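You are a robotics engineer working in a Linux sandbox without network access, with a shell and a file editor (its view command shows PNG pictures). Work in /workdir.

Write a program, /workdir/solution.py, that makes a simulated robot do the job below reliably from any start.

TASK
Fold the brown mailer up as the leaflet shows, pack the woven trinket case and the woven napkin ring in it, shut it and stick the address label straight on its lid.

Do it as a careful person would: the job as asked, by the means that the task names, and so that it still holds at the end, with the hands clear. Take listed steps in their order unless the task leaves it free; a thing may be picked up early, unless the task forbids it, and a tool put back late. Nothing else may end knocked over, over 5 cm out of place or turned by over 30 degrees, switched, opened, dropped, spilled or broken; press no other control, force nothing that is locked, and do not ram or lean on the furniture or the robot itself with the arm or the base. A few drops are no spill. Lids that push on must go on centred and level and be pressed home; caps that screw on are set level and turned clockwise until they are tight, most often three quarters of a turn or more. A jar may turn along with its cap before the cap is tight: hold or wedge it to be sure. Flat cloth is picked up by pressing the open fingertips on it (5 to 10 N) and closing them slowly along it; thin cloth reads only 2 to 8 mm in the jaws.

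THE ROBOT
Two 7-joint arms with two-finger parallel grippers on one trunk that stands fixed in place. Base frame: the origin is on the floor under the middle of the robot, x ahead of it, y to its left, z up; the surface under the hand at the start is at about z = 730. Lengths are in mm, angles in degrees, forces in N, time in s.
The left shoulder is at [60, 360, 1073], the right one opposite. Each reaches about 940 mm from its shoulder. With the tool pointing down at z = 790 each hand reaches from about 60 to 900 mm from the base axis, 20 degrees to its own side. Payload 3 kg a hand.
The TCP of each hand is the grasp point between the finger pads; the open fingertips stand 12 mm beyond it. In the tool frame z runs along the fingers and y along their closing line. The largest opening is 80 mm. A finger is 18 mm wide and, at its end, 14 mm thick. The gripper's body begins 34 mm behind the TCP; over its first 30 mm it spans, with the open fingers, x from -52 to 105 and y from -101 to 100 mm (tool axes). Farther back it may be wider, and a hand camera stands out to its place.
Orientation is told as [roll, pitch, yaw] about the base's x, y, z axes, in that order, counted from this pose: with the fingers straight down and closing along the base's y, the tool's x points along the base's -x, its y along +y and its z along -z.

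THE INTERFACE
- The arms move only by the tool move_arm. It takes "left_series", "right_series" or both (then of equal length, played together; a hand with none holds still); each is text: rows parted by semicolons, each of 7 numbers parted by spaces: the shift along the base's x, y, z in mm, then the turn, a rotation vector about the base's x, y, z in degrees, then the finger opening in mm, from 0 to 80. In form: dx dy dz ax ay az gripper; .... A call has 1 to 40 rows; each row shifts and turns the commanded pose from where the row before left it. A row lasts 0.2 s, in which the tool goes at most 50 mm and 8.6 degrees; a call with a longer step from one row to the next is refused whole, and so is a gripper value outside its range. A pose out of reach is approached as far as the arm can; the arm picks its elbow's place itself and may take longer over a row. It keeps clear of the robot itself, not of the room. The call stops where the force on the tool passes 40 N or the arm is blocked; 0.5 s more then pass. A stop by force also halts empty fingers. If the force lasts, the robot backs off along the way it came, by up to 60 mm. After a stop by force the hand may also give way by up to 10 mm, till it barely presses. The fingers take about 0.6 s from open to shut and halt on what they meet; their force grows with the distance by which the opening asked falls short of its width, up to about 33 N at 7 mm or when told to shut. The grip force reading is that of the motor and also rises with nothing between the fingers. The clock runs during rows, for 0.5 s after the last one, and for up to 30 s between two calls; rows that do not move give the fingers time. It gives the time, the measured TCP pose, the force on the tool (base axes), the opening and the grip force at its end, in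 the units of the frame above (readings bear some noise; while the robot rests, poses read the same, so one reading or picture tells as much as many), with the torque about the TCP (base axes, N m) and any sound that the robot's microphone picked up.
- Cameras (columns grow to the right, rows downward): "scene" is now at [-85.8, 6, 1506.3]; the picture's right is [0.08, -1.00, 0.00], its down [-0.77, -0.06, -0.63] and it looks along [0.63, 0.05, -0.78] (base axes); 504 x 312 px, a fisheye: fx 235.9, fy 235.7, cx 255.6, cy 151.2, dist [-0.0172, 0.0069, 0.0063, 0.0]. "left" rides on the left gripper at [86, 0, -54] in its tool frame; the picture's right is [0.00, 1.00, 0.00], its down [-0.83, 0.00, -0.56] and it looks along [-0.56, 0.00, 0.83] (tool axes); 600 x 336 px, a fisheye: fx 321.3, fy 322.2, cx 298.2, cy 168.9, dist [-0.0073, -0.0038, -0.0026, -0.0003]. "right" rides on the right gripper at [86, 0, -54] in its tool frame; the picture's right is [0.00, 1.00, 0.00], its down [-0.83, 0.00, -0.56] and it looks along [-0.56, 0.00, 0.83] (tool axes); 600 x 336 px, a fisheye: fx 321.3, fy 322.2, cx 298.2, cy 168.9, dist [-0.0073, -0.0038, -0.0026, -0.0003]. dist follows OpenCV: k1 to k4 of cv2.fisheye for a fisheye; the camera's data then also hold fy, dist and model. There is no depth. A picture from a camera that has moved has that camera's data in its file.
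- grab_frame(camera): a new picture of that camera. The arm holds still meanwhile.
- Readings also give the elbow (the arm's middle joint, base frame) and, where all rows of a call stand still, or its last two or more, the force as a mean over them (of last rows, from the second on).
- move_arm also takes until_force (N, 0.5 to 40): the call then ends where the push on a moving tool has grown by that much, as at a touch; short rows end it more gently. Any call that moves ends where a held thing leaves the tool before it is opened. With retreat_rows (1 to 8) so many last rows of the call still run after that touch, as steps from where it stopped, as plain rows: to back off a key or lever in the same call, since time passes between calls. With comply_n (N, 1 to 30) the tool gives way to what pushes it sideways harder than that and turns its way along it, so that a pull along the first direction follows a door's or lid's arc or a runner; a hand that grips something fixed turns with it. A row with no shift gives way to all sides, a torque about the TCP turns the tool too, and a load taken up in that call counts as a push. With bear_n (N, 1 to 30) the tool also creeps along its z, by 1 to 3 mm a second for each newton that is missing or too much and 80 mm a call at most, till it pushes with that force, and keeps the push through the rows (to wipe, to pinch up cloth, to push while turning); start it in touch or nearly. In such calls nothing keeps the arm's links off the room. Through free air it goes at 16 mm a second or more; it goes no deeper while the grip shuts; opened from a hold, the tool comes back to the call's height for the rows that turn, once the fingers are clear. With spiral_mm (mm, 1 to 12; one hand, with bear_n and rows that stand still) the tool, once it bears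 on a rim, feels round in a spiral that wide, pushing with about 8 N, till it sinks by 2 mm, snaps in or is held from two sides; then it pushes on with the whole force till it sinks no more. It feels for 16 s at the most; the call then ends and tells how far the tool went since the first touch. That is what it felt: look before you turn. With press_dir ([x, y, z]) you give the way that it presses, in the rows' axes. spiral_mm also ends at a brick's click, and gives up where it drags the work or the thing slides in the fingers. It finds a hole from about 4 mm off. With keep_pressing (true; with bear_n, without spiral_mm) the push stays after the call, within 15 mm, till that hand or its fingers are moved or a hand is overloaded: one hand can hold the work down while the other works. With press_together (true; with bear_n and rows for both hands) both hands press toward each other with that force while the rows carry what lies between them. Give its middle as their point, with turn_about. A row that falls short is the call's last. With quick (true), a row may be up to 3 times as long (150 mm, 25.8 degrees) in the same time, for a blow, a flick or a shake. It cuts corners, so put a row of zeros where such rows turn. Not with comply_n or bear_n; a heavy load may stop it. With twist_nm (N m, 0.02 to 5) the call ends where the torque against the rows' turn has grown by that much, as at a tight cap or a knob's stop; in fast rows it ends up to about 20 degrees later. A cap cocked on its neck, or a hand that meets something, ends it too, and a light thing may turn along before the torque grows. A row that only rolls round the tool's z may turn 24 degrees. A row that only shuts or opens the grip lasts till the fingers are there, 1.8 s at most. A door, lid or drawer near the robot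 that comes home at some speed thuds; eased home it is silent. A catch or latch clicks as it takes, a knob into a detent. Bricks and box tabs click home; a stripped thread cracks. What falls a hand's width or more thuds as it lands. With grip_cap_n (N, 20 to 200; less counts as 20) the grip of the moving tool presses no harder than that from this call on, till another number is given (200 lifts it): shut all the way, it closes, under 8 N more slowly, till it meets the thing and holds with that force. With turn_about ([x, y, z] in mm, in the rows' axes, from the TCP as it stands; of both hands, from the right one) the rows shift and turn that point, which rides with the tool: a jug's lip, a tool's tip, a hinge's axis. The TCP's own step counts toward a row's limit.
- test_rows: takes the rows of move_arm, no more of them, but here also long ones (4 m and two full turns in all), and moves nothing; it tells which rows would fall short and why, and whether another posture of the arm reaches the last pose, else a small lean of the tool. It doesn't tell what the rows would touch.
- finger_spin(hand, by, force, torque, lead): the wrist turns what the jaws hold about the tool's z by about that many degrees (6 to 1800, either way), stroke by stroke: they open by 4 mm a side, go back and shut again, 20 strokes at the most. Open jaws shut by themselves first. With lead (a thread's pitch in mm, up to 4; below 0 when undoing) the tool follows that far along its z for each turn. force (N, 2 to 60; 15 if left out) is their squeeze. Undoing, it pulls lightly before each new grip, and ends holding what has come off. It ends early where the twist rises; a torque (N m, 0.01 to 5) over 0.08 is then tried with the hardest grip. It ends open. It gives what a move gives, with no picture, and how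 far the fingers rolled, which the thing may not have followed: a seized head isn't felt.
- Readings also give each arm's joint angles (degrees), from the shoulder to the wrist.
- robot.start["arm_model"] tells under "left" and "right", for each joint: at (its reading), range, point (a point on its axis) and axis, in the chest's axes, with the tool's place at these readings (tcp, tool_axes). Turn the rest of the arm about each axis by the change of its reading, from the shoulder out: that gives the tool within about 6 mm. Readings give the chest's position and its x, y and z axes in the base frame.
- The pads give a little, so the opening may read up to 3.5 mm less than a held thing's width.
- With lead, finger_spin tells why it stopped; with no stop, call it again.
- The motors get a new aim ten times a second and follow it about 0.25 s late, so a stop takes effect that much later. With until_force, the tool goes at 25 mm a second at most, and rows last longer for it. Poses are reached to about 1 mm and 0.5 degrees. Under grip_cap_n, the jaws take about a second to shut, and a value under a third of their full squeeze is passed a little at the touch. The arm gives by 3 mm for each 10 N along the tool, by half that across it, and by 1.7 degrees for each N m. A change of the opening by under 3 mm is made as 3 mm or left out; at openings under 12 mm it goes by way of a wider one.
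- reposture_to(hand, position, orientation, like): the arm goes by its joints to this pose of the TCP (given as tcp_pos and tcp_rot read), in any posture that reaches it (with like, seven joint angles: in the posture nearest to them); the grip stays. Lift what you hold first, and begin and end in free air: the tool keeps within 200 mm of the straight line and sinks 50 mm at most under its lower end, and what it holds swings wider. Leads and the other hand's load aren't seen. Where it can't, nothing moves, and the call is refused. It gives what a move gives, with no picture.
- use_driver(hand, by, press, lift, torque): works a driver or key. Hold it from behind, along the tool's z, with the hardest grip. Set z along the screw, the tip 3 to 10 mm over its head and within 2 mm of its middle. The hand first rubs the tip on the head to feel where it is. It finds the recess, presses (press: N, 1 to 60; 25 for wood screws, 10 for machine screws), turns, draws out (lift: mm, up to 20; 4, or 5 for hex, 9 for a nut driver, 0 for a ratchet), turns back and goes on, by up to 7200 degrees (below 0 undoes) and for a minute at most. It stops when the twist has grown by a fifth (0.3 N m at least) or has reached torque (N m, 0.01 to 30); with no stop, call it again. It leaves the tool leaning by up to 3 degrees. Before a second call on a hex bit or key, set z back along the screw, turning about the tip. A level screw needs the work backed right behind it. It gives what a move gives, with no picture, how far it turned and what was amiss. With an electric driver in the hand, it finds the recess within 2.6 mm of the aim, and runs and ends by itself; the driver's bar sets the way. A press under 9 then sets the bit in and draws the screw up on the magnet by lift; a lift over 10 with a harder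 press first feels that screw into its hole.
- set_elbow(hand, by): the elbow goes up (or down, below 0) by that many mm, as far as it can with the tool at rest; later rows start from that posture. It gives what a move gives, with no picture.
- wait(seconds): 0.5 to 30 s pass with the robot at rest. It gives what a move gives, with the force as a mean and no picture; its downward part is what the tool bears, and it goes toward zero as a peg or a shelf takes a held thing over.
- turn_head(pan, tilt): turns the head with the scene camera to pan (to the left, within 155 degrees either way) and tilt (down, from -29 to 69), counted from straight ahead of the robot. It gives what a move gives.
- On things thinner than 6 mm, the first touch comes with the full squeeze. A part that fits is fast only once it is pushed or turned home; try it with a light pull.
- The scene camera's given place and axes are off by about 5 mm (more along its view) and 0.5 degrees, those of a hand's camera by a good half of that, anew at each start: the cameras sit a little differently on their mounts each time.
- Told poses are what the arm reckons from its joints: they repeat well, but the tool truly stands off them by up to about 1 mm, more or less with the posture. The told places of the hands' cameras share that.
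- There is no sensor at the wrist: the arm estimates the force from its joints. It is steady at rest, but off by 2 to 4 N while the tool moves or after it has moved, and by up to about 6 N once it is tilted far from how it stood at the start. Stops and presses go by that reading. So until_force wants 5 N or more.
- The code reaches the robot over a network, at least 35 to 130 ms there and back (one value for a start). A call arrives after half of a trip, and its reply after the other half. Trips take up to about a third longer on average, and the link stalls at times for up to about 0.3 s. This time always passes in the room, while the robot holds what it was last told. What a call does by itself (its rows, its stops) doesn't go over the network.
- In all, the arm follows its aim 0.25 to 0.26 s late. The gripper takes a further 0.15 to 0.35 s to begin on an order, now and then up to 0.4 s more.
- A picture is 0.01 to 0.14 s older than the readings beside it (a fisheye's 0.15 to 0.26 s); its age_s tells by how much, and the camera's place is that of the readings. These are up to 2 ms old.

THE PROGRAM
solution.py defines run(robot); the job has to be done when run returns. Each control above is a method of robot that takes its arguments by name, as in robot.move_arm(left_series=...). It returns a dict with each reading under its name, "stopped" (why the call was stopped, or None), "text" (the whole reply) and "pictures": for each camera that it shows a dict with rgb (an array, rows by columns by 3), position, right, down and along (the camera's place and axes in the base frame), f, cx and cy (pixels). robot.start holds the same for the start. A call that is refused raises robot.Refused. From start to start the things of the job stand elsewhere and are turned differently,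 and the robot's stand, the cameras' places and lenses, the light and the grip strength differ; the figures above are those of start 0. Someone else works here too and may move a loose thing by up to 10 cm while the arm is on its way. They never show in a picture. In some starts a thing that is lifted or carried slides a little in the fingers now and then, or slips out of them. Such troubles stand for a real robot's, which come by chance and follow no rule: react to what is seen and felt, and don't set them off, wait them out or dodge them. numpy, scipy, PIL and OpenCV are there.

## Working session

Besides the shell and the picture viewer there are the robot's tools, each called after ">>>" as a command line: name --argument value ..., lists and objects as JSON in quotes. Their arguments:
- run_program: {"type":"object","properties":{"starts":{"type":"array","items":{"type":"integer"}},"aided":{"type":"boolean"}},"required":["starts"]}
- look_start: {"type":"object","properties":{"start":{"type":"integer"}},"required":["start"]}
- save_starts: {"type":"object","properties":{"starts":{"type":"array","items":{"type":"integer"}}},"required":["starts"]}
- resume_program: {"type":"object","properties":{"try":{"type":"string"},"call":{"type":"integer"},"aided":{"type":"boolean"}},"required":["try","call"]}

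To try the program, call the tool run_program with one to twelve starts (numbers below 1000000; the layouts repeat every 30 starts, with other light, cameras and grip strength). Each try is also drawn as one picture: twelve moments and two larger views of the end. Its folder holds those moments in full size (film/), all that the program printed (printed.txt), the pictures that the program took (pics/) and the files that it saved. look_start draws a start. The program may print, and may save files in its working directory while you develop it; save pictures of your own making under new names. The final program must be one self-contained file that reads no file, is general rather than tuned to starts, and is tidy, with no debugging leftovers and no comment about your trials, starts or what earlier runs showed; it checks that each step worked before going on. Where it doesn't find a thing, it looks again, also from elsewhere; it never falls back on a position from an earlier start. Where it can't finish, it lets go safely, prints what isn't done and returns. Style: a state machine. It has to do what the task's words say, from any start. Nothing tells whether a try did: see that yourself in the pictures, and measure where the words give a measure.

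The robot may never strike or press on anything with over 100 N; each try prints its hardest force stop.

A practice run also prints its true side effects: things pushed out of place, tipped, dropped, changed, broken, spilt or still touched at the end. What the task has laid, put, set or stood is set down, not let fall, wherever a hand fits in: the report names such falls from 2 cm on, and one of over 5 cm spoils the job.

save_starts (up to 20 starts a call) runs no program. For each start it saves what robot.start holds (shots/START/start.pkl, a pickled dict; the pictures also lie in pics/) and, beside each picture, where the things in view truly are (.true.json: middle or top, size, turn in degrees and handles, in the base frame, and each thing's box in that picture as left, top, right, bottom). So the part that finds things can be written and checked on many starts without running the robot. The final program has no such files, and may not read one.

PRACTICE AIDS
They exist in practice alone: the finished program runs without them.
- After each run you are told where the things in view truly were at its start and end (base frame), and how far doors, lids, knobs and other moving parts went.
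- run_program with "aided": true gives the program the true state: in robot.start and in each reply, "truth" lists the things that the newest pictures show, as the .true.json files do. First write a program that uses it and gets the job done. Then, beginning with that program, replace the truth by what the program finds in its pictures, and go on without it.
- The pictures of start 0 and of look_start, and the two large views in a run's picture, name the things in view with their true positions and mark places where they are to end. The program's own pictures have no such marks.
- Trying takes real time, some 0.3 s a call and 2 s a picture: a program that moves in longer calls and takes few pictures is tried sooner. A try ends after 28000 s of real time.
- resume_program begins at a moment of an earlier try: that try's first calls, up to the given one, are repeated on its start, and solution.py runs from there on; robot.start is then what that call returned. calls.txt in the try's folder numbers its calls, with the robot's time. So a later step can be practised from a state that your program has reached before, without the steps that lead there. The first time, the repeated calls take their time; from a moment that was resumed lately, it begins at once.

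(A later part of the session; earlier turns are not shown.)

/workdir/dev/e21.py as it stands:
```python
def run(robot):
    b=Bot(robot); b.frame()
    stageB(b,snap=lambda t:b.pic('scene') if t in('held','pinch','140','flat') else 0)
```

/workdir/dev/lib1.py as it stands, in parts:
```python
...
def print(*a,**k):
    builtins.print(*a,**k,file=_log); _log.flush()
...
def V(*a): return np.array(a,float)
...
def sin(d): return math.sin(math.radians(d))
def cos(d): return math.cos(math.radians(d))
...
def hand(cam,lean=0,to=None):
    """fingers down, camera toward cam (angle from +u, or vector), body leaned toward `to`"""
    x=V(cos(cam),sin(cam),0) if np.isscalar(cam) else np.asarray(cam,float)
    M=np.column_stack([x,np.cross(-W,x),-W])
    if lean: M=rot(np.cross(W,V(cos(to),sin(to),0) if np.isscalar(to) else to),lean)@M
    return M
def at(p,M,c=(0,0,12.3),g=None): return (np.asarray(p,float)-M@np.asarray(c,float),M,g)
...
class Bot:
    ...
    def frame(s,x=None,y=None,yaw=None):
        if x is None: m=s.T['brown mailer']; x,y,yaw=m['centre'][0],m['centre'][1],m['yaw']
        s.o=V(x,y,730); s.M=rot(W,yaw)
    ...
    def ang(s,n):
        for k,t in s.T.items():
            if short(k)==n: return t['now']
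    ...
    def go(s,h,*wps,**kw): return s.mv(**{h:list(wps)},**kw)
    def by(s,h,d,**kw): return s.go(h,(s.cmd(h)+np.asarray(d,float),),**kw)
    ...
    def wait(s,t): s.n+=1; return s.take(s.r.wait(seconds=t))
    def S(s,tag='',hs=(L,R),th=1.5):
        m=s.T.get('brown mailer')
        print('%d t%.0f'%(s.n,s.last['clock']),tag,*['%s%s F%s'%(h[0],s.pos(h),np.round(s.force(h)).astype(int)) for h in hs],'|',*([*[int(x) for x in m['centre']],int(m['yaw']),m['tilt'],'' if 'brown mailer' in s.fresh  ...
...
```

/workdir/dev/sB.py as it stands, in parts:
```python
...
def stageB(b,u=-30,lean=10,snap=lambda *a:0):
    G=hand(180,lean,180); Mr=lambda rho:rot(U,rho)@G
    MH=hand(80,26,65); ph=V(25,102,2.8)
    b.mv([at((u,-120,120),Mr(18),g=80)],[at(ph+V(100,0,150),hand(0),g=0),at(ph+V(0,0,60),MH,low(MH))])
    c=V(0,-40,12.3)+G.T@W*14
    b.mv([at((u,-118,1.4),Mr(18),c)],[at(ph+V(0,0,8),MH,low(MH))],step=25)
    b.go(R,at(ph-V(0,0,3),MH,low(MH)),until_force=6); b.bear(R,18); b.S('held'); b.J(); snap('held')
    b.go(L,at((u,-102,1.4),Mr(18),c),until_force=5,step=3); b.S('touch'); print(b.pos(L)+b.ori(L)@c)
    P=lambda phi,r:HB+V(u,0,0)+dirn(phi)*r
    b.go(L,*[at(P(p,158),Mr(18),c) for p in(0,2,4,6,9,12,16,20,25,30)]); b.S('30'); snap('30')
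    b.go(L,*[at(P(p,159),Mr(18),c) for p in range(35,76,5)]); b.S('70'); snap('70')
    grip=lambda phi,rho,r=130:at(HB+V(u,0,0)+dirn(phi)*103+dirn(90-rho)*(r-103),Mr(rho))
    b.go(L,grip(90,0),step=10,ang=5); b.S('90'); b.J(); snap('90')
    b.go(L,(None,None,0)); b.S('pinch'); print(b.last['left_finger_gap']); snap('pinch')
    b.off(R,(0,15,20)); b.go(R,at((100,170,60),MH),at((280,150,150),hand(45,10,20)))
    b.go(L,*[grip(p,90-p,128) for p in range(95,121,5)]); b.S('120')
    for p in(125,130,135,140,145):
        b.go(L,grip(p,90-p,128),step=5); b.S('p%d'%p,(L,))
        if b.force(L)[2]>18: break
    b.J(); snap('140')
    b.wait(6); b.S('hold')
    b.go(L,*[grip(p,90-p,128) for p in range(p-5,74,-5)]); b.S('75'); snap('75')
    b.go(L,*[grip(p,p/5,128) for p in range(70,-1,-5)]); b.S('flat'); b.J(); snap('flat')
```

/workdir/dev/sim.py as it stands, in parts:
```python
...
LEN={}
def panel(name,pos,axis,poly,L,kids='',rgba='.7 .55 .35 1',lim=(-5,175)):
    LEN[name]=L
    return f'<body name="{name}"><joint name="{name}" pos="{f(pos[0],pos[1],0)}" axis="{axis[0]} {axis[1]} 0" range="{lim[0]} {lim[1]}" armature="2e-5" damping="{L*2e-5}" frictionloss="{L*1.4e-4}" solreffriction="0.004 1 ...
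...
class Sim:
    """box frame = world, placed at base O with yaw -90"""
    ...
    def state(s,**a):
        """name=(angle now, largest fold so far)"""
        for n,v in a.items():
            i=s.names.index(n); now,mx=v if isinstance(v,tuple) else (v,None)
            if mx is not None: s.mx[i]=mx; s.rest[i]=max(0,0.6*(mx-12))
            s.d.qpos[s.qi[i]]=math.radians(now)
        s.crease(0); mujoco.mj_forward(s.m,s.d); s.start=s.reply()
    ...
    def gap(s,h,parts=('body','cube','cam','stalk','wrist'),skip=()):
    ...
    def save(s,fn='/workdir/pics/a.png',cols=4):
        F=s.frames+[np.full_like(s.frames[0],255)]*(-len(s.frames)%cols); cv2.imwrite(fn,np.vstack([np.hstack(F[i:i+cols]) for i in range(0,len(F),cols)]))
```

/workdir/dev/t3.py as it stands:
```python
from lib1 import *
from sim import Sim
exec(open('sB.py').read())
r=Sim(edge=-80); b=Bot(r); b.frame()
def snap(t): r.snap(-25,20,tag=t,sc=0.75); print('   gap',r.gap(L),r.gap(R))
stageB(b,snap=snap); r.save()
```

```bash
cd /workdir/dev; python3 - <<'EOF'
s=open('sB.py').read()
s=s.replace("MH=hand(80,26,65); ph=V(25,102,2.8)","MH=hand(65,26,48); ph=V(50,100,2.8)").replace("u=-30,","u=-40,").replace(">18: break",">22: break")
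open('sB.py','w').write(s)
EOF
python3 t3.py | head -14; cat lib1.py sB.py e21.py > ../solution.py
```

```text
4 t9 held l[-42.1 -79.4  12. ] F[0 0 0] r[49.5 95.6 19.1] F[ 3  3 17] | 519 0 731 -90 0  
   J [] [] elb [0 0 0] [0 0 0]
   gap (9.3, 'body-table') (12.2, 'cam-Rwing')
5 t11 touch l[-42.5 -70.1  11.9] F[0 0 0] r[49.1 95.2 19.1] F[ 1  2 17] | 520 0 731 -90 0  
[ -40.4 -108.8    1.4]
6 t13 30 l[-42.5 -47.8  90.9] F[-1 -4  0] r[48.8 95.2 19.5] F[ 0  2 19] | 526 1 756 -90 27  back=25 front=7.0 lid=1.6
   gap (24.6, 'body-front') (12.0, 'cam-Rwing')
7 t15 70 l[-42.1  48.3 165.5] F[ 0 -2  0] r[48.6 95.1 19.4] F[ 0  2 18] | 558 1 781 -91 72  back=71 front=6.8
   gap (25.8, 'body-front') (10.8, 'body-Router')
8 t17 90 l[-42.1  51.  143.7] F[ 0 -2  0] r[48.6 94.9 19.3] F[ 0  1 18] | 558 1 780 -91 72  back=72 front=5.7
   J [] [] elb [0 0 0] [0 0 0]
   gap (16.5, 'body-front') (10.8, 'body-Router')
   !! ['HIT Router-rbody'] []
9 t18 pinch l[-42.   50.8 143.8] F[ 0 -3  1] r[48.6 95.1 19.2] F[ 0  2 18] | 572 2 783 -92 87  Router=-4.1 back=87 front=3.0Traceback (most recent call last):
  File "/workdir/dev/t3.py", line 6, in <module>
    stageB(b,snap=snap); r.save()
    ~~~~~~^^^^^^^^^^^^^
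  File "<string>", line 16, in stageB
  File "/workdir/dev/t3.py", line 5, in snap
    def snap(t): r.snap(-25,20,tag=t,sc=0.75); print('   gap',r.gap(L),r.gap(R))
                                               ~~~~~^^^^^^^^^^^^^^^^^^^^^^^^^^^^
  File "/workdir/dev/lib1.py", line 5, in print
    builtins.print(*a,**k,file=_log); _log.flush()
                                      ~~~~~~~~~~^^
BrokenPipeError: [Errno 32] Broken pipe
Exception ignored on flushing sys.stdout:
BrokenPipeError: [Errno 32] Broken pipe
```

>>> run_program --starts '[0]' --aided true

```text
start 0: the program ran to its end; ended at 43 s after 24 calls; force stops 0; side effects: order box front is still touched; picture: runs/027_start0/film.png
truly, at the start (base frame, mm): brown mailer middle [410.0, -30.0, 731.0], turned -84.0 degrees; woven trinket case middle [421.0, 275.0, 741.0], turned -167.0 degrees; brown mailer inside top [414.0, -30.0, 733.0], turned -84.0 degrees; woven napkin ring middle [534.0, 216.0, 740.0], turned 26.0 degrees; address label middle [689.0, -242.0, 805.0], turned -92.0 degrees; label feeder middle [732.0, -243.0, 767.0], turned -92.0 degrees; brown mailer right lid wing middle [578.0, -116.0, 731.0], turned to 0.0 degrees (shut 90.0, open 0.0); brown mailer right back ear middle [499.0, -134.0, 731.0], turned to 0.0 degrees (shut 90.0, open 0.0); brown mailer right inner wall middle [429.0, -214.0, 731.0], turned to -0.0 degrees (shut 90.0, open 0.0); brown mailer right wall top middle [425.0, -183.0, 731.0], turned to -0.0 degrees (shut 90.0, open 0.0); brown mailer right outer wall middle [422.0, -152.0, 731.0], turned to -0.0 degrees (shut 90.0, open 0.0); brown mailer lid middle [567.0, -14.0, 731.0], turned to -0.0 degrees (shut 90.0, open 0.0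); brown mailer tuck flap middle [642.0, -6.0, 731.0], turned to -0.0 degrees (shut 90.0, open 0.0); brown mailer back wall middle [489.0, -22.0, 731.0], turned to -0.0 degrees (shut 90.0, open 0.0); brown mailer right front ear middle [343.0, -150.0, 731.0], turned to -0.0 degrees (shut 90.0, open 0.0); brown mailer left lid wing middle [557.0, 88.0, 731.0], turned to 0.0 degrees (shut 90.0, open 0.0)
truly, at the end (base frame, mm): brown mailer middle [411.0, -29.0, 731.0], turned -84.0 degrees; woven trinket case middle [421.0, 275.0, 741.0], turned -167.0 degrees; brown mailer inside top [415.0, -28.0, 733.0], turned -84.0 degrees; woven napkin ring middle [534.0, 216.0, 740.0], turned 26.0 degrees; address label middle [689.0, -242.0, 805.0], turned -92.0 degrees; brown mailer front wall middle [359.0, -34.0, 760.0], turned to 89.3 degrees (shut 90.0, open 0.0); brown mailer left front ear middle [347.0, 78.0, 759.0], turned to 0.0 degrees (shut 90.0, open 0.0); brown mailer left outer wall middle [398.0, 93.0, 732.0], turned to 0.5 degrees (shut 90.0, open 0.0); brown mailer back wall middle [471.0, -22.0, 759.0], turned to 71.4 degrees (shut 90.0, open 0.0); brown mailer left wall top middle [395.0, 124.0, 732.0], turned to -0.0 degrees (shut 90.0, open 0.0); brown mailer left back ear middle [459.0, 89.0, 757.0], turned to 0.2 degrees (shut 90.0, open 0.0); brown mailer right front ear middle [371.0, -146.0, 759.0], turned to 0.0 degrees (shut 90.0, open 0.0); brown mailer lid middle [496.0, -20.0, 833.0], turned to 0.2 degrees (shut 90.0, open 0.0); brown mailer left inner wall middle [391.0, 155.0, 732.0], turned to -0.0 degrees (shut 90.0, open 0.0); brown mailer left lid wing middle [485.0, 82.0, 833.0], turned to 0.1 degrees (shut 90.0, open 0.0); brown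 mailer right outer wall middle [424.0, -150.0, 732.0], turned to 0.4 degrees (shut 90.0, open 0.0)
truly, parts that move: brown mailer right lid wing turns from 90 (shut) to 0 (open) degrees: 0 at the start, 0 to 0.6 on the way, 0.6 at the end; brown mailer right back ear turns from 90 (shut) to 0 (open) degrees: 0 at the start, 0 to 0.3 on the way, 0.3 at the end; brown mailer right inner wall turns from 90 (shut) to 0 (open) degrees: -0 at the start, -0 to -0 on the way, 0 at the end; brown mailer right wall top turns from 90 (shut) to 0 (open) degrees: -0 at the start, -0 to -0 on the way, -0 at the end; brown mailer right outer wall turns from 90 (shut) to 0 (open) degrees: -0 at the start, -0.6 to 0.4 on the way, 0.4 at the end; brown mailer lid turns from 90 (shut) to 0 (open) degrees: -0 at the start, -0 to 7.3 on the way, 0.2 at the end; brown mailer tuck flap turns from 90 (shut) to 0 (open) degrees: -0 at the start, -0 to 0.3 on the way, 0.3 at the end; brown mailer back wall turns from 90 (shut) to 0 (open) degrees: -0 at the start, -0 to 139.7 on the way, 71.4 at the end
```

```bash
cd /workdir/dev; ./L 260
```

```text
15:10:45
== 027_start0
4 t10 held l[-42.3 -79.3  11.8] F[-1  1  2] r[49.8 97.1 17.8] F[ 6 -2 19] | 410 -30 732 -84 0  
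   J [  18   33   27  138 -112   21   63] [  -2   42   29  118    4   38 -142] elb [ 269  253 1300] [ 327 -330 1258]
6 t11 touch l[-42.5 -70.6  12.1] F[0 1 0] r[49.6 97.2 17.8] F[ 6 -2 19] | 410 -29 732 -84 0  
[ -40.3 -109.3    1.6]
7 t14 30 l[-42.8 -48.4  90.2] F[-1 -5  2] r[49.5 97.6 18.1] F[ 5  1 17] | 417 -27 757 -85 27  back=25 front=6.1 lid=2.0
8 t16 70 l[-41.9  48.8 164.5] F[ 0 -1 -2] r[49.3 97.7 18. ] F[ 5  1 18] | 448 -24 782 -85 73  back=72 front=5.0 lid=1.9
9 t18 90 l[-42.6  51.3 143.3] F[-1 -1  1] r[49.3 97.6 17.9] F[ 4  1 18] | 448 -24 781 -85 74  back=73 front=3.8
   J [-15  22  52 137 -23  24 -30] [  -2   42   29  118    4   38 -142] elb [ 238  342 1346] [ 327 -330 1258]
10 t19 pinch l[-42.1  51.3 143.9] F[ 1 -1  1] r[49.3 97.6 17.8] F[ 5  1 18] | 461 -23 783 -85 89  back=88 front=2.1
2.9
14 t24 120 l[-41.7 124.8 128.5] F[ 2  4 14] r[282.7 150.4 163.2] F[-1 -1  1] | 493 -20 778 -84 116  back=116 front=3.8
15 t25 p125 l[-41.8 136.2 122.4] F[ 1  7 13] | 497 -20 776 -84 121  back=121 front=3.6
16 t26 p130 l[-42.4 142.9 110.6] F[-3  3  4] | 494 -20 771 -84 130  back=130
17 t27 p135 l[-42.6 151.8 101.6] F[-1  2  4] | 497 -19 768 -84 135  back=135
18 t28 p140 l[-42.9 160.4  94.7] F[-1  3  9] | 500 -19 767 -84 141  back=138 Louter=-1.6 lid=3.0
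19 t30 p145 l[-42.8 169.8  87. ] F[-2  6 15] | 504 -18 767 -84 147  back=139 LbackEar=-2.0 Louter=-2.5 lid=7.3
   J [ -7  70  46  69  -4  94 -47] [ -19   16   24  128    4   41 -140] elb [ 382  338 1124] [ 221 -380 1357]
21 t36 hold l[-42.7 169.8  86.8] F[-2  6 14] r[282.6 150.5 163.1] F[-1 -1  1] | 503 -19 767 -84 147  back=140 LbackEar=-3.0 Louter=-2.5 lid=6.9
22 t40 75 l[-42.3  13.3 140.5] F[-4 -1 11] r[282.6 150.6 162.9] F[ 0 -1  1] | 445 -25 782 -84 78  back=78 front=-3.1
23 t43 flat l[-41.9 -51.4  40.7] F[-6 -1 10] r[282.6 150.7 162.9] F[0 0 0] | 411 -29 731 -84 0  back=71 front=89
   J [ 13  29  25 143 -52   6   2] [ -19   16   24  128    4   41 -140] elb [ 264  277 1314] [ 221 -380 1356]
```

```bash
cd /workdir/dev; sed -i "s/lim=(-5,175)/lim=(-5,140)/" sim.py; cat /workdir/runs/027_start0/calls.txt | cut -c1-100 | tail -5; cat > sC.py <<'EOF'
def side_hand(s,cam,lean=0,to=0):
    return hand(cam,lean,to) if s>0 else hand(180-cam,lean,180-to)
def fing(M,d,g,z=12.3,y=7):
    """point of the finger that lies toward d"""
    return V(0,np.sign(M[:,1]@np.asarray(d,float))*(g/2+y),z)
def frontear(b,h,s,snap):
    m=V(s,1,1); M=side_hand(s,0,15,0); c=fing(M,Vv,80)
    P=lambda a,r=32,w=26:at(m*V(90+r*cos(a),-51.5+r*sin(a),w),M,c)
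    b.go(h,at(m*V(150,-85,110),M,c,80),at(m*V(124,-82,26),M,c)); snap('fe0')
    b.go(h,*[P(a) for a in range(-40,41,20)],step=10); b.S('fe40'); snap('fe40')
    b.go(h,*[P(a) for a in range(60,121,20)],step=10); b.S('fe120'); snap('fe120')
    b.go(h,at(m*V(68,-38,26),M,g=30)); b.S('squeeze'); snap('sq')
def backear(b,h,s,snap,back=75):
    m=V(s,1,1); out=[]
    def P(e,lean,rad=33,wl=22,off=12):
        M=side_hand(s,-90,lean,-90)
        d=V(cos(e),0,0)+sin(e)*V(0,-sin(back),cos(back)); n=V(sin(e),0,0)-cos(e)*V(0,-sin(back),cos(back))
        return at(m*(V(90,51.5,1.4)+V(0,cos(back),sin(back))*wl+d*rad+n*off),M,fing(M,-s*U,80,8),80)
    p=P(-25,35); d=m*V(35,0,0)
    b.go(h,(p[0]+d+V(0,-30,70),p[1],80),(p[0]+d,)); snap('be')
    b.go(h,p,P(0,35),step=10); b.S('be0'); snap('be0')
    b.go(h,*[P(e,l) for e,l in((15,30),(30,25),(45,25),(60,25))],step=10); b.S('be60'); snap('be60')
    b.go(h,*[P(e,l) for e,l in((75,25),(90,25),(105,25),(120,25))],step=10); b.S('be120'); snap('be120')
    b.go(h,*[P(e,l) for e,l in((130,27),(140,28))],step=10); b.S('be140'); snap('be140')
    b.wait(5); b.S('held')
    b.go(h,*[P(e,25) for e in(120,100,80,60)],step=15); b.S('back'); snap('back')
    b.by(h,m*V(30,-20,70)); b.S('out')
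EOF
cat > t4.py <<'EOF'
from lib1 import *
from sim import Sim
exec(open('sC.py').read())
r=Sim(); r.state(front=(90,90),back=(76,140))
def put(h,w): r.put(h,r.O+r.B@w[0],r.B@w[1],w[2])
put(L,at((-40,-51.5,28),hand(180,10,180),g=2.9)); r.state()
b=Bot(r); b.frame(); b.go(L,(None,None,0)); b.by(L,(0,0,-3.5))
def snap(t): r.snap(-50,25,tag=t,sc=1.1,c=(40,0,70)); print('   gap',r.gap(R))
frontear(b,R,1,snap); b.wait(5); b.go(R,(None,None,80)); b.by(R,(20,0,0)); b.by(R,(20,0,70)); b.S('out')
backear(b,R,1,snap); r.save()
EOF
python3 t4.py
```

```text
20 29.5 s grab_frame
21 36.1 s wait
22 39.5 s move_arm
23 43.1 s move_arm
24 43.2 s grab_frame
   gap (19.7, 'body-RfrontEar')
4 t8 fe40 l[-42.1 -50.9  38.5] F[0 2 6] r[118.3 -78.8  37.9] F[ 2 -3  0] | 521 0 731 -89 0  RfrontEar=58 back=76 front=90
   gap (19.6, 'body-RfrontEar')
5 t10 fe120 l[-43.  -51.4  38.2] F[-3  0  5] r[ 78.1 -70.4  37.9] F[3 1 0] | 520 1 731 -89 0  RfrontEar=140 back=76 front=89
   gap (11.4, 'body-front')
6 t11 squeeze l[-43.1 -51.9  38.1] F[-3 -1  5] r[ 72.  -38.2  37.9] F[3 0 0] | 519 1 731 -89 0  RfrontEar=137 back=77 front=90
   gap (1.7, 'body-Rwing')
10 t18 out l[-42.4 -51.7  37.3] F[-1 -1  2] r[111.1 -38.  107.7] F[0 0 0] | 520 0 731 -89 0  RfrontEar=75 back=76 front=90
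   gap (2.4, 'cam-Rinner')
12 t24 be0 l[-42.8 -50.9  37.4] F[-2  2  3] r[170.3  63.7  26.2] F[ 1 -2  0] | 524 6 731 -84 0  RbackEar=-5.0 RfrontEar=74 back=67 front=90
   gap (7.0, 'cam-table')
13 t25 be60 l[-42.4 -51.4  37.3] F[-1  0  2] r[163.9  32.   35.7] F[0 0 0] | 520 1 731 -89 0  RfrontEar=74 back=69 front=89
   gap (14.2, 'body-RfrontEar')
14 t26 be120 l[-42.4 -51.4  37.3] F[-1  0  2] r[130.9  20.4  38.9] F[0 0 0] | 520 1 731 -89 0  RfrontEar=74 back=70 front=89
   gap (10.9, 'body-RfrontEar')
15 t27 be140 l[-42.4 -51.4  37.3] F[-1  0  2] r[119.5  24.1  37.6] F[0 0 0] | 520 1 731 -89 0  RfrontEar=74 back=70 front=89
   gap (7.3, 'cam-RfrontEar')
16 t32 held l[-42.3 -51.4  37.2] F[0 0 2] r[119.4  24.1  37.6] F[0 0 0] | 520 1 731 -89 0  RfrontEar=74 back=72 front=89
17 t33 back l[-42.3 -51.5  37.2] F[0 0 2] r[163.8  32.   35.8] F[0 0 0] | 520 1 731 -89 0  RfrontEar=74 back=73 front=89
   gap (14.1, 'body-RfrontEar')
18 t34 out l[-42.3 -51.5  37.2] F[0 0 2] r[193.8  12.  105.6] F[0 0 0] | 520 1 731 -89 1  RfrontEar=74 back=73 front=89
```

View /workdir/pics/a.png

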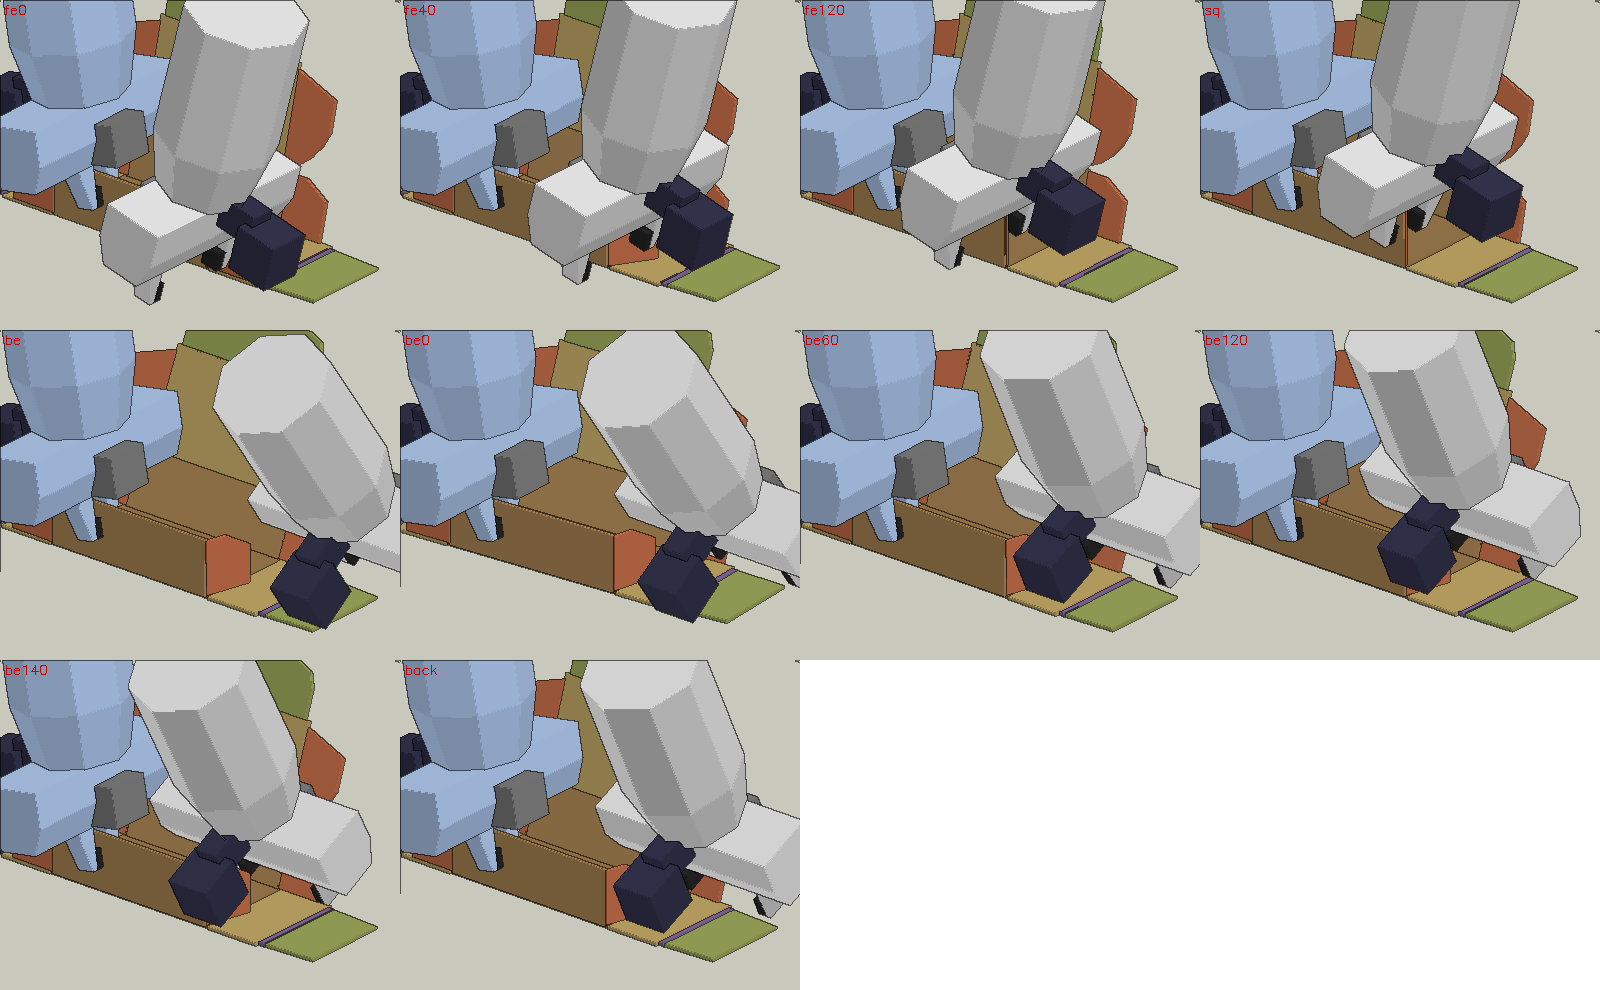

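```bash
cd /workdir/dev; cat > sC.py <<'EOF'
def side_hand(s,cam,lean=0,to=0):
    return hand(cam,lean,to) if s>0 else hand(180-cam,lean,180-to)
def fing(M,d,g,z=12.3,y=7):
    """point of the finger that lies toward d"""
    return V(0,np.sign(M[:,1]@np.asarray(d,float))*(g/2+y),z)
def frontear(b,h,s,snap,top=120):
    m=V(s,1,1); M=side_hand(s,0,20,0); c=fing(M,Vv,80)
    P=lambda a,r=32,w=26:at(m*V(90+r*cos(a),-51.5+r*sin(a),w),M,c)
    b.go(h,at(m*V(150,-85,110),M,c,80),at(m*V(124,-82,26),M,c)); snap('fe0')
    b.go(h,*[P(a) for a in range(-40,41,20)],step=10); b.S('fe40'); snap('fe40')
    b.go(h,*[P(a) for a in np.linspace(60,top,4)],step=10); b.S('fe120'); snap('fe120')
    for a in(128,136,144):
        if b.ang('LR'[s>0]+'frontEar')<a+14: break
        b.go(h,P(a),step=4); b.S('fe%d'%a)
    b.wait(5)
    b.go(h,*[P(a) for a in(100,80,60)],at(m*V(135,-25,30),M,c),step=15); b.S('out'); snap('out')
def backear(b,h,s,snap,back=73,lean=37):
    m=V(s,1,1)
    def P(a,rad=31,wl=27):
        M=side_hand(s,np.interp(a,[45,100],[0,-15]),lean,np.interp(a,[45,100],[0,-15]))
        d=V(cos(a),0,0)+sin(a)*V(0,-sin(back),cos(back))
        p=V(90,51.5,1.4)+V(0,cos(back),sin(back))*wl+d*rad; p[2]=29
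        return at(m*p,M,fing(M,Vv,80),80)
    p=P(-42,44); d=m*V(40,0,10)
    b.go(h,(p[0]+d-V(0,40,0),p[1],80),(p[0]+d,)); snap('be')
    b.go(h,p,P(-20,34),step=10); b.S('be0'); snap('be0')
    b.go(h,*[P(e) for e in(0,15,30,45)],step=10); b.S('be45'); snap('be45')
    b.go(h,*[P(e) for e in(60,75,90)],step=10); b.S('be90'); snap('be90')
    b.go(h,*[P(e) for e in(105,118)],step=10); b.S('be120'); snap('be120')
    b.go(h,*[P(e) for e in(126,)],step=10); b.S('be126'); snap('be126')
    b.wait(5); b.S('held')
    b.go(h,*[P(e) for e in(100,80,60,45)],step=15); b.S('back'); snap('back')
    b.by(h,m*V(50,0,20)); b.S('out')
EOF
cat > t4.py <<'EOF'
from lib1 import *
from sim import Sim
exec(open('sC.py').read())
r=Sim(); r.state(front=(90,90),back=(73,140))
def put(h,w): r.put(h,r.O+r.B@w[0],r.B@w[1],w[2])
put(L,at((-40,-51.5,28),hand(180,10,180),g=2.9)); r.state()
b=Bot(r); b.frame(); b.go(L,(None,None,0)); b.by(L,(0,0,-3.5))
def snap(t): r.snap(-15,55,tag=t,sc=1.1,c=(60,0,70)); print('   gap',r.gap(R))
frontear(b,R,1,snap)
backear(b,R,1,snap); r.save()
EOF
python3 t4.py
```

```text
   gap (21.6, 'body-RfrontEar')
4 t8 fe40 l[-42.1 -50.9  38.5] F[0 2 6] r[119.3 -78.8  37.6] F[ 2 -3  0] | 521 0 731 -89 0  RfrontEar=57 back=74 front=90
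   gap (21.4, 'body-RfrontEar')
5 t10 fe120 l[-43.1 -51.4  38.2] F[-3  0  5] r[ 79.1 -70.4  37.6] F[3 1 0] | 520 1 731 -89 0  RfrontEar=140 back=75 front=89
   gap (11.1, 'body-front')
7 t16 out l[-42.4 -51.6  37.5] F[-1  0  3] r[139.1 -72.   41.6] F[0 0 0] | 520 0 731 -89 0  RfrontEar=81 back=75 front=90
   gap (52.6, 'cam-table')
   gap (16.8, 'cube-Rwing')
9 t20 be0 l[-42.3 -51.6  37.3] F[-1  0  2] r[129.4  23.7  38.9] F[0 0 0] | 520 0 731 -89 0  RbackEar=2.2 RfrontEar=80 back=75 front=90
   gap (10.9, 'body-Rwing')
   !! ['HIT lid-lbody'] []
10 t21 be45 l[-43.2 -52.4  37.2] F[-4 -3  2] r[120.5  -7.4  38.8] F[4 4 0] | 518 1 731 -90 0  RbackEar=47 RfrontEar=79 back=91 front=90
   gap (3.6, 'body-Rwing')
   !! ['HIT lid-lbody Rwing-rbody'] []
11 t23 be90 l[-50.7 -52.3  37. ] F[-29  -3   1] r[ 96.2 -17.   38.9] F[30  2  0] | 518 16 731 -90 0  RbackEar=59 RfrontEar=79 back=91 front=89
   gap (6.5, 'body-Rwing')
12 t24 be120 l[-50.2 -50.8  36.9] F[-27   3   1] r[ 78.9 -14.9  39.1] F[28 -3  1] | 521 35 731 -89 0  RbackEar=55 RfrontEar=76 back=90 front=89
   gap (12.8, 'body-Rwing')
13 t25 be126 l[-50.8 -50.1  36.9] F[-29   5   1] r[ 75.7 -13.4  39.1] F[30 -5  1] | 521 38 731 -89 0  RbackEar=55 RfrontEar=76 back=90 front=89
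   gap (13.4, 'body-Rwing')
14 t30 held l[-48.3 -50.   37. ] F[-21   5   1] r[ 73.3 -13.4  39. ] F[22 -5  1] | 521 41 731 -89 1  RbackEar=54 RfrontEar=76 back=90 front=89
15 t31 back l[-42.3 -51.7  37.2] F[-1 -1  2] r[119.3  -8.6  38.8] F[0 0 0] | 520 34 732 -89 1  RbackEar=31 RfrontEar=76 back=81 front=89
   gap (15.6, 'cam-table')
16 t32 out l[-42.3 -51.6  37.2] F[0 0 2] r[169.2  -8.6  58.8] F[0 0 0] | 520 34 732 -89 1  RbackEar=31 RfrontEar=76 back=80 front=89
```

```bash
cd /workdir/dev; cat > t5.py <<'EOF'
from lib1 import *
from sim import Sim
import mujoco
r=Sim(); r.state(front=90,back=80,RfrontEar=80)
def put(h,w): r.put(h,r.O+r.B@w[0],r.B@w[1],w[2])
put(L,at((-40,-51.5,28),hand(180,10,180),g=3))
def seta(n,a): r.d.qpos[r.qi[r.names.index(n)]]=math.radians(a)
for a in(-25,0,25,50,75,100,120):
    res=[]
    for cam in range(-90,16,15):
      for lean in(15,22,29,36):
        for dl in(0,-25,25):
          for w in(22,29):
            M=hand(cam,lean,cam+dl); out=[]
            for back in(74,86):
                seta('back',back); seta('RbackEar',np.clip(a+22,0,140))
                p=V(90,51.5+w/math.tan(math.radians(80)),w)+V(cos(a),-sin(a),0)*33
                put(R,at(p,M,g=0)); mujoco.mj_kinematics(r.m,r.d); out.append(r.gap(R)); out.append((lambda x:(x[0]+12,x[1]))(r.gap(R,('fin0','fin1'),skip=('RbackEar',))))
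            res.append((min(out),cam,lean,dl,w))
    res.sort(key=lambda x:-x[0][0]); print(a,*res[:6],sep='\n   ')
EOF
python3 t5.py
```

```text
-25
   ((-8.4, 'cube-Rwing'), -75, 36, 25, 22)
   ((-8.8, 'cube-Rwing'), -75, 36, 25, 29)
   ((-9.8, 'cube-Rwing'), -90, 36, 25, 22)
   ((-10.2, 'cube-Rwing'), -60, 36, 25, 22)
   ((-11.1, 'cube-Rwing'), -60, 36, 25, 29)
   ((-11.5, 'cube-Rwing'), -90, 36, 25, 29)
0
   ((-4.0, 'cube-Rwing'), 0, 36, -25, 22)
   ((-4.0, 'cube-Rwing'), 15, 36, -25, 22)
   ((-4.6, 'cube-Rwing'), -15, 36, -25, 22)
   ((-5.1, 'cube-Rwing'), 0, 36, -25, 29)
   ((-5.4, 'cube-Rwing'), -15, 36, -25, 29)
   ((-5.4, 'cube-Rwing'), 15, 36, -25, 29)
25
   ((5.4, 'body-Rwing'), 0, 36, -25, 22)
   ((4.9, 'body-RfrontEar'), -15, 36, -25, 22)
   ((4.2, 'body-Rwing'), 0, 36, -25, 29)
   ((3.8, 'cube-Rwing'), -15, 36, -25, 29)
   ((1.0, 'cube-Rwing'), -90, 36, 0, 22)
   ((1.0, 'cube-Rwing'), -90, 36, 0, 29)
50
   ((6.6, 'body-RfrontEar'), -90, 36, 25, 22)
   ((5.8, 'cube-Rwing'), -90, 36, 25, 29)
   ((3.6, 'body-RfrontEar'), -75, 36, 0, 29)
   ((3.3, 'cube-Rwing'), -75, 36, 25, 22)
   ((3.2, 'cube-Rwing'), -30, 36, 0, 29)
   ((2.5, 'cube-Rwing'), -30, 36, 0, 22)
75
   ((7.5, 'cam-front'), -90, 36, 25, 29)
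   ((5.6, 'cube-Rwing'), -90, 29, 25, 22)
   ((5.0, 'cube-Rwing'), -75, 29, 0, 29)
   ((4.7, 'cube-Rwing'), -90, 29, 25, 29)
   ((4.0, 'body-front'), -30, 36, 0, 29)
   ((3.6, 'cube-Rwing'), -75, 36, 25, 29)
100
   ((3.0, 'cube-Rwing'), -75, 36, 25, 29)
   ((1.3, 'body-RfrontEar'), -75, 36, 25, 22)
   ((0.4, 'cube-Rwing'), -60, 36, 25, 22)
   ((0.2, 'cube-Rwing'), -75, 29, 25, 22)
   ((-0.3, 'cube-Rwing'), -75, 29, 25, 29)
   ((-0.6, 'body-Rwing'), -45, 29, 0, 29)
120
   ((1.3, 'cube-Rwing'), -60, 36, 25, 22)
   ((-0.7, 'cube-Rwing'), -60, 36, 25, 29)
   ((-0.8, 'body-lcube'), -75, 36, 25, 29)
   ((-1.8, 'body-lcube'), -75, 36, 25, 22)
   ((-2.7, 'body-Rwing'), -45, 36, 25, 22)
   ((-2.8, 'body-front'), -45, 36, 0, 29)
```

```bash
cd /workdir/dev; cat > t5.py <<'EOF'
from lib1 import *
from sim import Sim
import mujoco
r=Sim(); r.state(front=90,back=80,RfrontEar=80)
def put(h,w): r.put(h,r.O+r.B@w[0],r.B@w[1],w[2])
put(L,at((-40,-51.5,28),hand(180,10,180),g=3))
def seta(n,a): r.d.qpos[r.qi[r.names.index(n)]]=math.radians(a)
for a in(-25,0,25,50,75,100,120):
    res=[]
    for cam in range(-30,46,15):
      for lean in(15,22,29,36):
        for dl in(0,-25,25,-50):
          for w in(22,29):
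            M=hand(cam,lean,cam+dl); out=[]
            for back in(74,86):
                seta('back',back); seta('RbackEar',np.clip(a+22,0,140))
                p=V(90,51.5+w/math.tan(math.radians(80)),w)+V(cos(a),-sin(a),0)*34
                put(R,at(p,M,(0,-47,12.3),g=80)); mujoco.mj_kinematics(r.m,r.d); out.append(r.gap(R,('body','cube','cam','fin0','pad0'))); out.append((lambda x:(x[0]+8,x[1]))(r.gap(R,('fin1',),skip=('RbackEar',))))
            res.append((min(out),cam,lean,dl,w))
    res.sort(key=lambda x:-x[0][0]); print(a,*res[:7],sep='\n   ')
EOF
python3 t5.py
```

```text
-25
   ((9.2, 'body-Rwing'), 0, 36, 0, 22)
   ((7.6, 'body-Rwing'), 0, 36, 0, 29)
   ((6.6, 'body-Rwing'), 15, 36, 0, 22)
   ((5.3, 'body-Rwing'), 15, 36, 0, 29)
   ((4.7, 'body-Rwing'), 30, 36, 0, 22)
   ((3.7, 'body-Rwing'), 30, 36, 0, 29)
   ((3.7, 'body-Rwing'), 45, 36, 0, 22)
0
   ((10.7, 'cam-table'), 0, 36, 0, 22)
   ((10.7, 'body-Rwing'), 0, 36, 0, 29)
   ((6.0, 'body-Rwing'), 15, 36, 0, 22)
   ((4.7, 'body-Rwing'), 15, 36, 0, 29)
   ((2.9, 'cube-Rwing'), -15, 36, 25, 22)
   ((2.8, 'body-Rwing'), 0, 29, 0, 22)
   ((2.2, 'cube-Rwing'), -15, 36, 25, 29)
25
   ((9.2, 'body-Rwing'), 0, 36, 0, 22)
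   ((7.6, 'body-Rwing'), 0, 36, 0, 29)
   ((5.9, 'body-Rwing'), 0, 36, 25, 22)
   ((4.2, 'fin0-front'), -15, 36, 25, 22)
   ((3.2, 'pad0-RfrontEar'), -15, 36, 25, 29)
   ((2.8, 'body-Rwing'), 0, 36, 25, 29)
   ((1.5, 'fin0-RfrontEar'), -15, 29, 25, 22)
50
   ((3.6, 'fin0-front'), -30, 36, 0, 22)
   ((2.3, 'fin0-front'), -30, 29, 0, 22)
   ((1.9, 'pad0-front'), -15, 36, 0, 22)
   ((1.0, 'fin0-front'), -30, 36, 0, 29)
   ((0.7, 'pad0-front'), -15, 36, 0, 29)
   ((0.7, 'body-Rwing'), 0, 36, 0, 22)
   ((0.5, 'fin0-front'), -30, 29, 0, 29)
75
   ((0.8, 'pad0-front'), -30, 36, 0, 29)
   ((-0.1, 'body-front'), -30, 29, 0, 22)
   ((-0.3, 'body-Rwing'), -15, 36, 0, 22)
   ((-0.8, 'body-front'), -30, 36, 0, 22)
   ((-1.8, 'body-Rwing'), -30, 29, 0, 29)
   ((-1.8, 'pad0-front'), -30, 36, 25, 22)
   ((-2.5, 'body-front'), -15, 36, -25, 29)
100
   ((-1.9, 'pad0-front'), -30, 15, -50, 29)
   ((-3.6, 'body-Rwing'), -30, 22, -25, 29)
   ((-3.9, 'body-Rwing'), -30, 36, 0, 29)
   ((-4.2, 'body-front'), 0, 22, -50, 29)
   ((-4.7, 'body-Rwing'), -30, 36, 25, 22)
   ((-5.3, 'body-front'), -15, 29, -25, 29)
   ((-5.5, 'body-Rwing'), -30, 15, -25, 22)
120
   ((-3.4, 'pad0-front'), -30, 22, -25, 29)
   ((-4.6, 'body-lid'), -30, 15, -25, 22)
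   ((-6.3, 'body-Rwing'), -30, 15, -25, 29)
   ((-7.4, 'body-Rwing'), -15, 22, -25, 29)
   ((-8.0, 'body-front'), -30, 15, -50, 22)
   ((-8.0, 'body-front'), 0, 22, -50, 29)
   ((-8.2, 'body-Rwing'), -30, 36, 0, 29)
```

```bash
cd /workdir/dev; cat > t5.py <<'EOF'
from lib1 import *
from sim import Sim
import mujoco,sys
fe=float(sys.argv[1])
r=Sim(); r.state(front=90,back=80,RfrontEar=fe)
def put(h,w): r.put(h,r.O+r.B@w[0],r.B@w[1],w[2])
put(L,at((-50,-51.5,28),hand(180,10,180),g=3))
def seta(n,a): r.d.qpos[r.qi[r.names.index(n)]]=math.radians(a)
for a in(-25,0,25,50,75,100,120):
    res=[]
    for g in(30,50,65,80):
     for cam in range(-75,16,15):
      for lean in(22,29,37):
        for dl in(0,-25,25):
          for w in(27,):
            M=hand(cam,lean,cam+dl); out=[]
            for back in(77,):
                seta('back',back); seta('RbackEar',np.clip(a+22,0,140))
                p=V(90,51.5+w/math.tan(math.radians(77)),w)+V(cos(a),-sin(a),0)*35
                put(R,at(p,M,(0,-g/2-7,12.3),g=g)); mujoco.mj_kinematics(r.m,r.d); out.append(r.gap(R,('body','cube','cam','fin0','pad0'),skip=('lid','Rwing','tuck'))); out.append((lambda x:(x[0]+8,x[1]))(r.gap(R,('body','cube'),skip=('front','RfrontEar','RbackEar','back','lcube','lbody'))))
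            res.append((min(out),g,cam,lean,dl))
    res.sort(key=lambda x:-x[0][0]); print(a,*[f'{x[0][0]:.0f} {x[0][1]} {x[1:]}' for x in res[:9]],sep=' | ')
EOF
(python3 t5.py 0 > o1 &  python3 t5.py 80 > o2; wait; cat o1 o2)
```

```text
-25 | 14 cam-table (50, 0, 37, 0) | 14 cam-table (50, 15, 37, 0) | 14 cam-table (65, 0, 37, 0) | 14 cam-table (65, 15, 37, 0) | 13 fin0-RfrontEar (80, 0, 37, 0) | 13 pad0-Rtop (80, 15, 37, 0) | 13 cube-Rwing (80, 0, 37, 25) | 12 cube-Rwing (80, -15, 37, 25) | 11 cube-Rwing (80, 15, 37, 25)
0 | 17 body-Rwing (65, 0, 37, 25) | 17 fin0-RfrontEar (65, -15, 37, 25) | 15 cube-Rwing (80, -45, 29, 25) | 14 cube-Rwing (65, -30, 37, 25) | 14 fin0-front (80, -45, 37, 25) | 14 cube-Rwing (65, -30, 29, 25) | 14 cam-Rinner (65, -45, 37, 25) | 14 cam-table (50, 0, 37, 0) | 14 cam-table (50, 15, 37, 0)
25 | 16 fin0-RfrontEar (50, -15, 37, 25) | 15 cube-Rwing (50, -45, 22, 25) | 15 pad0-RbackEar (30, -15, 37, 25) | 15 cube-Rwing (50, -45, 29, 25) | 14 cube-Rwing (65, -60, 22, 25) | 14 cube-Rwing (30, -30, 37, 25) | 14 body-Rwing (30, 0, 37, 25) | 14 body-Rwing (50, 0, 37, 25) | 14 cam-table (50, 0, 37, 0)
50 | 15 body-front (30, -45, 22, 25) | 15 body-front (30, -45, 29, 25) | 15 pad0-RbackEar (30, -15, 37, 25) | 15 pad0-RbackEar (30, -30, 29, 25) | 15 cube-Rwing (30, -60, 22, 25) | 14 pad0-RbackEar (30, -30, 37, 25) | 13 cam-RfrontEar (30, -60, 29, 25) | 13 cam-RfrontEar (50, -60, 29, 25) | 13 cam-RfrontEar (65, -60, 29, 25)
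75 | 14 body-front (30, -45, 22, 25) | 12 body-front (30, -45, 29, 25) | 11 body-front (30, -45, 37, 25) | 11 fin0-RfrontEar (30, -30, 37, 25) | 11 body-Rwing (30, -30, 29, 25) | 10 cam-RfrontEar (30, -60, 29, 25) | 10 cam-RfrontEar (50, -60, 29, 25) | 8 body-lcube (30, -60, 22, 25) | 7 body-lcube (50, -60, 22, 25)
100 | 11 cam-RfrontEar (30, -45, 29, 25) | 8 body-Rwing (30, -30, 37, 25) | 6 body-Rwing (30, -45, 22, 25) | 6 fin0-front (50, -45, 22, 25) | 5 fin0-front (50, -45, 29, 25) | 4 cam-RfrontEar (30, -45, 37, 25) | 4 fin0-front (50, -45, 37, 25) | 4 cam-RfrontEar (30, -60, 29, 25) | 4 body-Rwing (80, -15, 22, 0)
120 | 4 body-Rwing (30, -45, 29, 25) | 4 body-Rwing (50, -45, 29, 25) | 2 body-Rwing (80, -15, 22, 0) | 1 fin0-front (65, -45, 29, 25) | 1 body-front (80, -15, 29, 0) | -1 body-lcube (65, -45, 22, 25) | -1 body-RfrontEar (80, 15, 22, -25) | -2 cam-RfrontEar (30, -60, 29, 25) | -2 body-lcube (50, -60, 37, 25)
-25 | 14 cam-table (50, 15, 37, 0) | 14 cam-table (65, 15, 37, 0) | 13 pad0-Rtop (80, 15, 37, 0) | 13 cube-Rwing (80, 0, 37, 25) | 11 cube-Rwing (80, 15, 37, 25) | 11 fin0-RfrontEar (50, 0, 37, 0) | 11 pad0-RfrontEar (65, 0, 37, 0) | 11 pad0-RfrontEar (80, 0, 37, 0) | 8 cam-table (30, 0, 37, -25)
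0 | 17 body-Rwing (65, 0, 37, 25) | 17 body-Rwing (80, 0, 37, 25) | 15 cube-Rwing (80, -60, 37, 25) | 14 cam-table (50, 15, 37, 0) | 14 cam-table (65, 15, 37, 0) | 14 cam-table (80, 0, 37, 0) | 14 cam-table (80, 15, 37, 0) | 13 pad0-RfrontEar (50, 0, 37, 0) | 13 pad0-RfrontEar (65, 0, 37, 0)
25 | 15 cube-Rwing (65, -60, 29, 25) | 15 body-lcube (80, -60, 29, 25) | 14 cube-Rwing (65, -60, 22, 25) | 14 body-Rwing (30, 0, 37, 25) | 14 body-Rwing (50, 0, 37, 25) | 14 body-Rwing (65, 0, 37, 25) | 14 body-Rwing (80, 0, 37, 25) | 14 cam-table (80, 0, 37, 0) | 13 pad0-back (30, -75, 37, 25)
50 | 13 cube-Rwing (30, -75, 22, 25) | 11 body-lcube (50, -60, 22, 25) | 11 body-RfrontEar (50, -60, 29, 25) | 11 body-RfrontEar (65, -60, 29, 25) | 11 cam-front (30, -75, 29, 25) | 10 body-lcube (50, -75, 29, 25) | 10 body-RfrontEar (50, -75, 37, 25) | 10 body-RfrontEar (65, -75, 37, 25) | 10 pad0-RfrontEar (30, -75, 37, 25)
75 | 10 body-RfrontEar (30, -60, 29, 25) | 10 body-RfrontEar (50, -60, 29, 25) | 8 body-lcube (30, -60, 22, 25) | 8 pad0-front (80, -15, 37, 0) | 7 body-lcube (50, -60, 22, 25) | 7 pad0-RfrontEar (30, -45, 22, 25) | 7 body-Rwing (80, 0, 22, -25) | 6 body-lcube (30, -75, 29, 25) | 6 body-RfrontEar (30, -75, 37, 25)
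100 | 10 body-RfrontEar (30, -45, 29, 25) | 8 body-lcube (30, -60, 29, 25) | 6 body-Rwing (30, -45, 22, 25) | 6 body-RfrontEar (30, -60, 37, 25) | 6 body-RfrontEar (30, -45, 37, 25) | 6 fin0-front (50, -45, 22, 25) | 5 fin0-RfrontEar (30, -30, 37, 25) | 5 body-lcube (50, -60, 37, 25) | 5 body-lcube (65, -60, 37, 25)
120 | 10 body-RfrontEar (30, -45, 37, 25) | 7 fin0-front (50, -45, 37, 25) | 5 body-lcube (30, -60, 37, 25) | 4 body-Rwing (30, -45, 29, 25) | 4 body-Rwing (50, -45, 29, 25) | 2 body-Rwing (80, -15, 22, 0) | 1 fin0-front (65, -45, 29, 25) | 1 fin0-front (65, -45, 37, 25) | 1 body-front (80, -15, 29, 0)
```

```bash
cd /workdir/dev; python3 - <<'EOF'
s=open('sC.py').read()
a=s.index('def backear')
s=s[:a]+'''def backear(b,h,s,snap,back=77,lean=36,g=36):
    m=V(s,1,1)
    def P(a,rad=33,w=27):
        M=side_hand(s,np.interp(a,[0,50,100],[0,-28,-45]),lean,np.interp(a,[25,100],[0,-20]))
        return at(m*(V(90,51.5+w/math.tan(math.radians(back)),w)+V(cos(a),-sin(a),0)*rad),M,fing(M,Vv,g),g)
    p=P(-30,42); d=m*V(45,0,10)
    b.go(h,(p[0]+d,p[1],g)); snap('be')
    b.go(h,p,P(-15,36),step=10); b.S('be0'); snap('be0')
    b.go(h,*[P(e) for e in(0,15,30,45)],step=10); b.S('be45'); snap('be45')
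    b.go(h,*[P(e) for e in(60,75,90)],step=10); b.S('be90'); snap('be90')
    b.go(h,*[P(e) for e in(100,110)],step=10); b.S('be110'); snap('be110')
    b.go(h,*[P(e) for e in(118,)],step=10); b.S('be118'); snap('be118')
    b.wait(5); b.S('held')
    b.go(h,*[P(e) for e in(100,80,60,45)],step=15); b.S('back'); snap('back')
    b.by(h,m*V(50,0,20)); b.S('out')
'''
open('sC.py','w').write(s)
EOF
python3 t4.py
```

```text
   gap (21.6, 'body-RfrontEar')
4 t8 fe40 l[-42.1 -50.9  38.5] F[0 2 6] r[119.3 -78.8  37.6] F[ 2 -3  0] | 521 0 731 -89 0  RfrontEar=57 back=74 front=90
   gap (21.4, 'body-RfrontEar')
5 t10 fe120 l[-43.1 -51.4  38.2] F[-3  0  5] r[ 79.1 -70.4  37.6] F[3 1 0] | 520 1 731 -89 0  RfrontEar=140 back=75 front=89
   gap (11.1, 'body-front')
7 t16 out l[-42.4 -51.6  37.5] F[-1  0  3] r[139.1 -72.   41.6] F[0 0 0] | 520 0 731 -89 0  RfrontEar=81 back=75 front=90
   gap (52.6, 'cam-table')
   gap (22.0, 'cube-Rwing')
   !! ['HIT rcube-Rwing'] []
9 t19 be0 l[-42.3 -51.6  37.3] F[-1  0  2] r[132.1  42.3  37. ] F[0 1 0] | 520 0 731 -89 0  RbackEar=3.9 RfrontEar=80 back=78 front=90
   gap (5.1, 'cube-Rwing')
   !! ['HIT rcube-Rwing'] []
10 t21 be45 l[-43.2 -52.2  37.2] F[-3 -2  2] r[112.8  11.6  41.8] F[ 4  2 -1] | 519 1 731 -90 0  RbackEar=51 RfrontEar=93 back=88 front=90
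   gap (1.4, 'cube-Rwing')
11 t23 be90 l[-43.8 -52.1  37.2] F[-6 -2  2] r[84.2  3.9 43.1] F[7 2 0] | 519 2 731 -90 0  RbackEar=103 RfrontEar=134 back=88 front=89
   gap (5.9, 'body-Rwing')
12 t24 be110 l[-44.5 -52.5  37.1] F[-8 -3  2] r[72.7  7.1 43.9] F[10  4  2] | 519 3 731 -90 0  RbackEar=122 RfrontEar=140 back=83 front=89
   gap (4.8, 'body-Rwing')
13 t25 be118 l[-43.2 -51.7  37.3] F[-3 -1  2] r[66.3  7.6 43.3] F[ 3 -1  1] | 520 2 731 -89 0  RbackEar=128 RfrontEar=72 back=79 front=89
   gap (5.9, 'body-Rwing')
14 t30 held l[-42.8 -51.5  37.3] F[-2  0  2] r[66.1  7.6 43.4] F[ 2 -1  1] | 520 2 731 -89 0  RbackEar=128 RfrontEar=73 back=78 front=89
15 t31 back l[-42.1 -51.5  37. ] F[0 0 1] r[111.1  11.2  42.2] F[-1  1  1] | 520 1 731 -89 0  RbackEar=74 RfrontEar=45 back=77 front=89
   gap (16.8, 'body-Rwing')
16 t32 out l[-42.1 -51.5  37.3] F[0 0 2] r[161.4  11.   61.9] F[0 0 0] | 520 1 731 -90 0  RbackEar=73 RfrontEar=75 back=77 front=89
```

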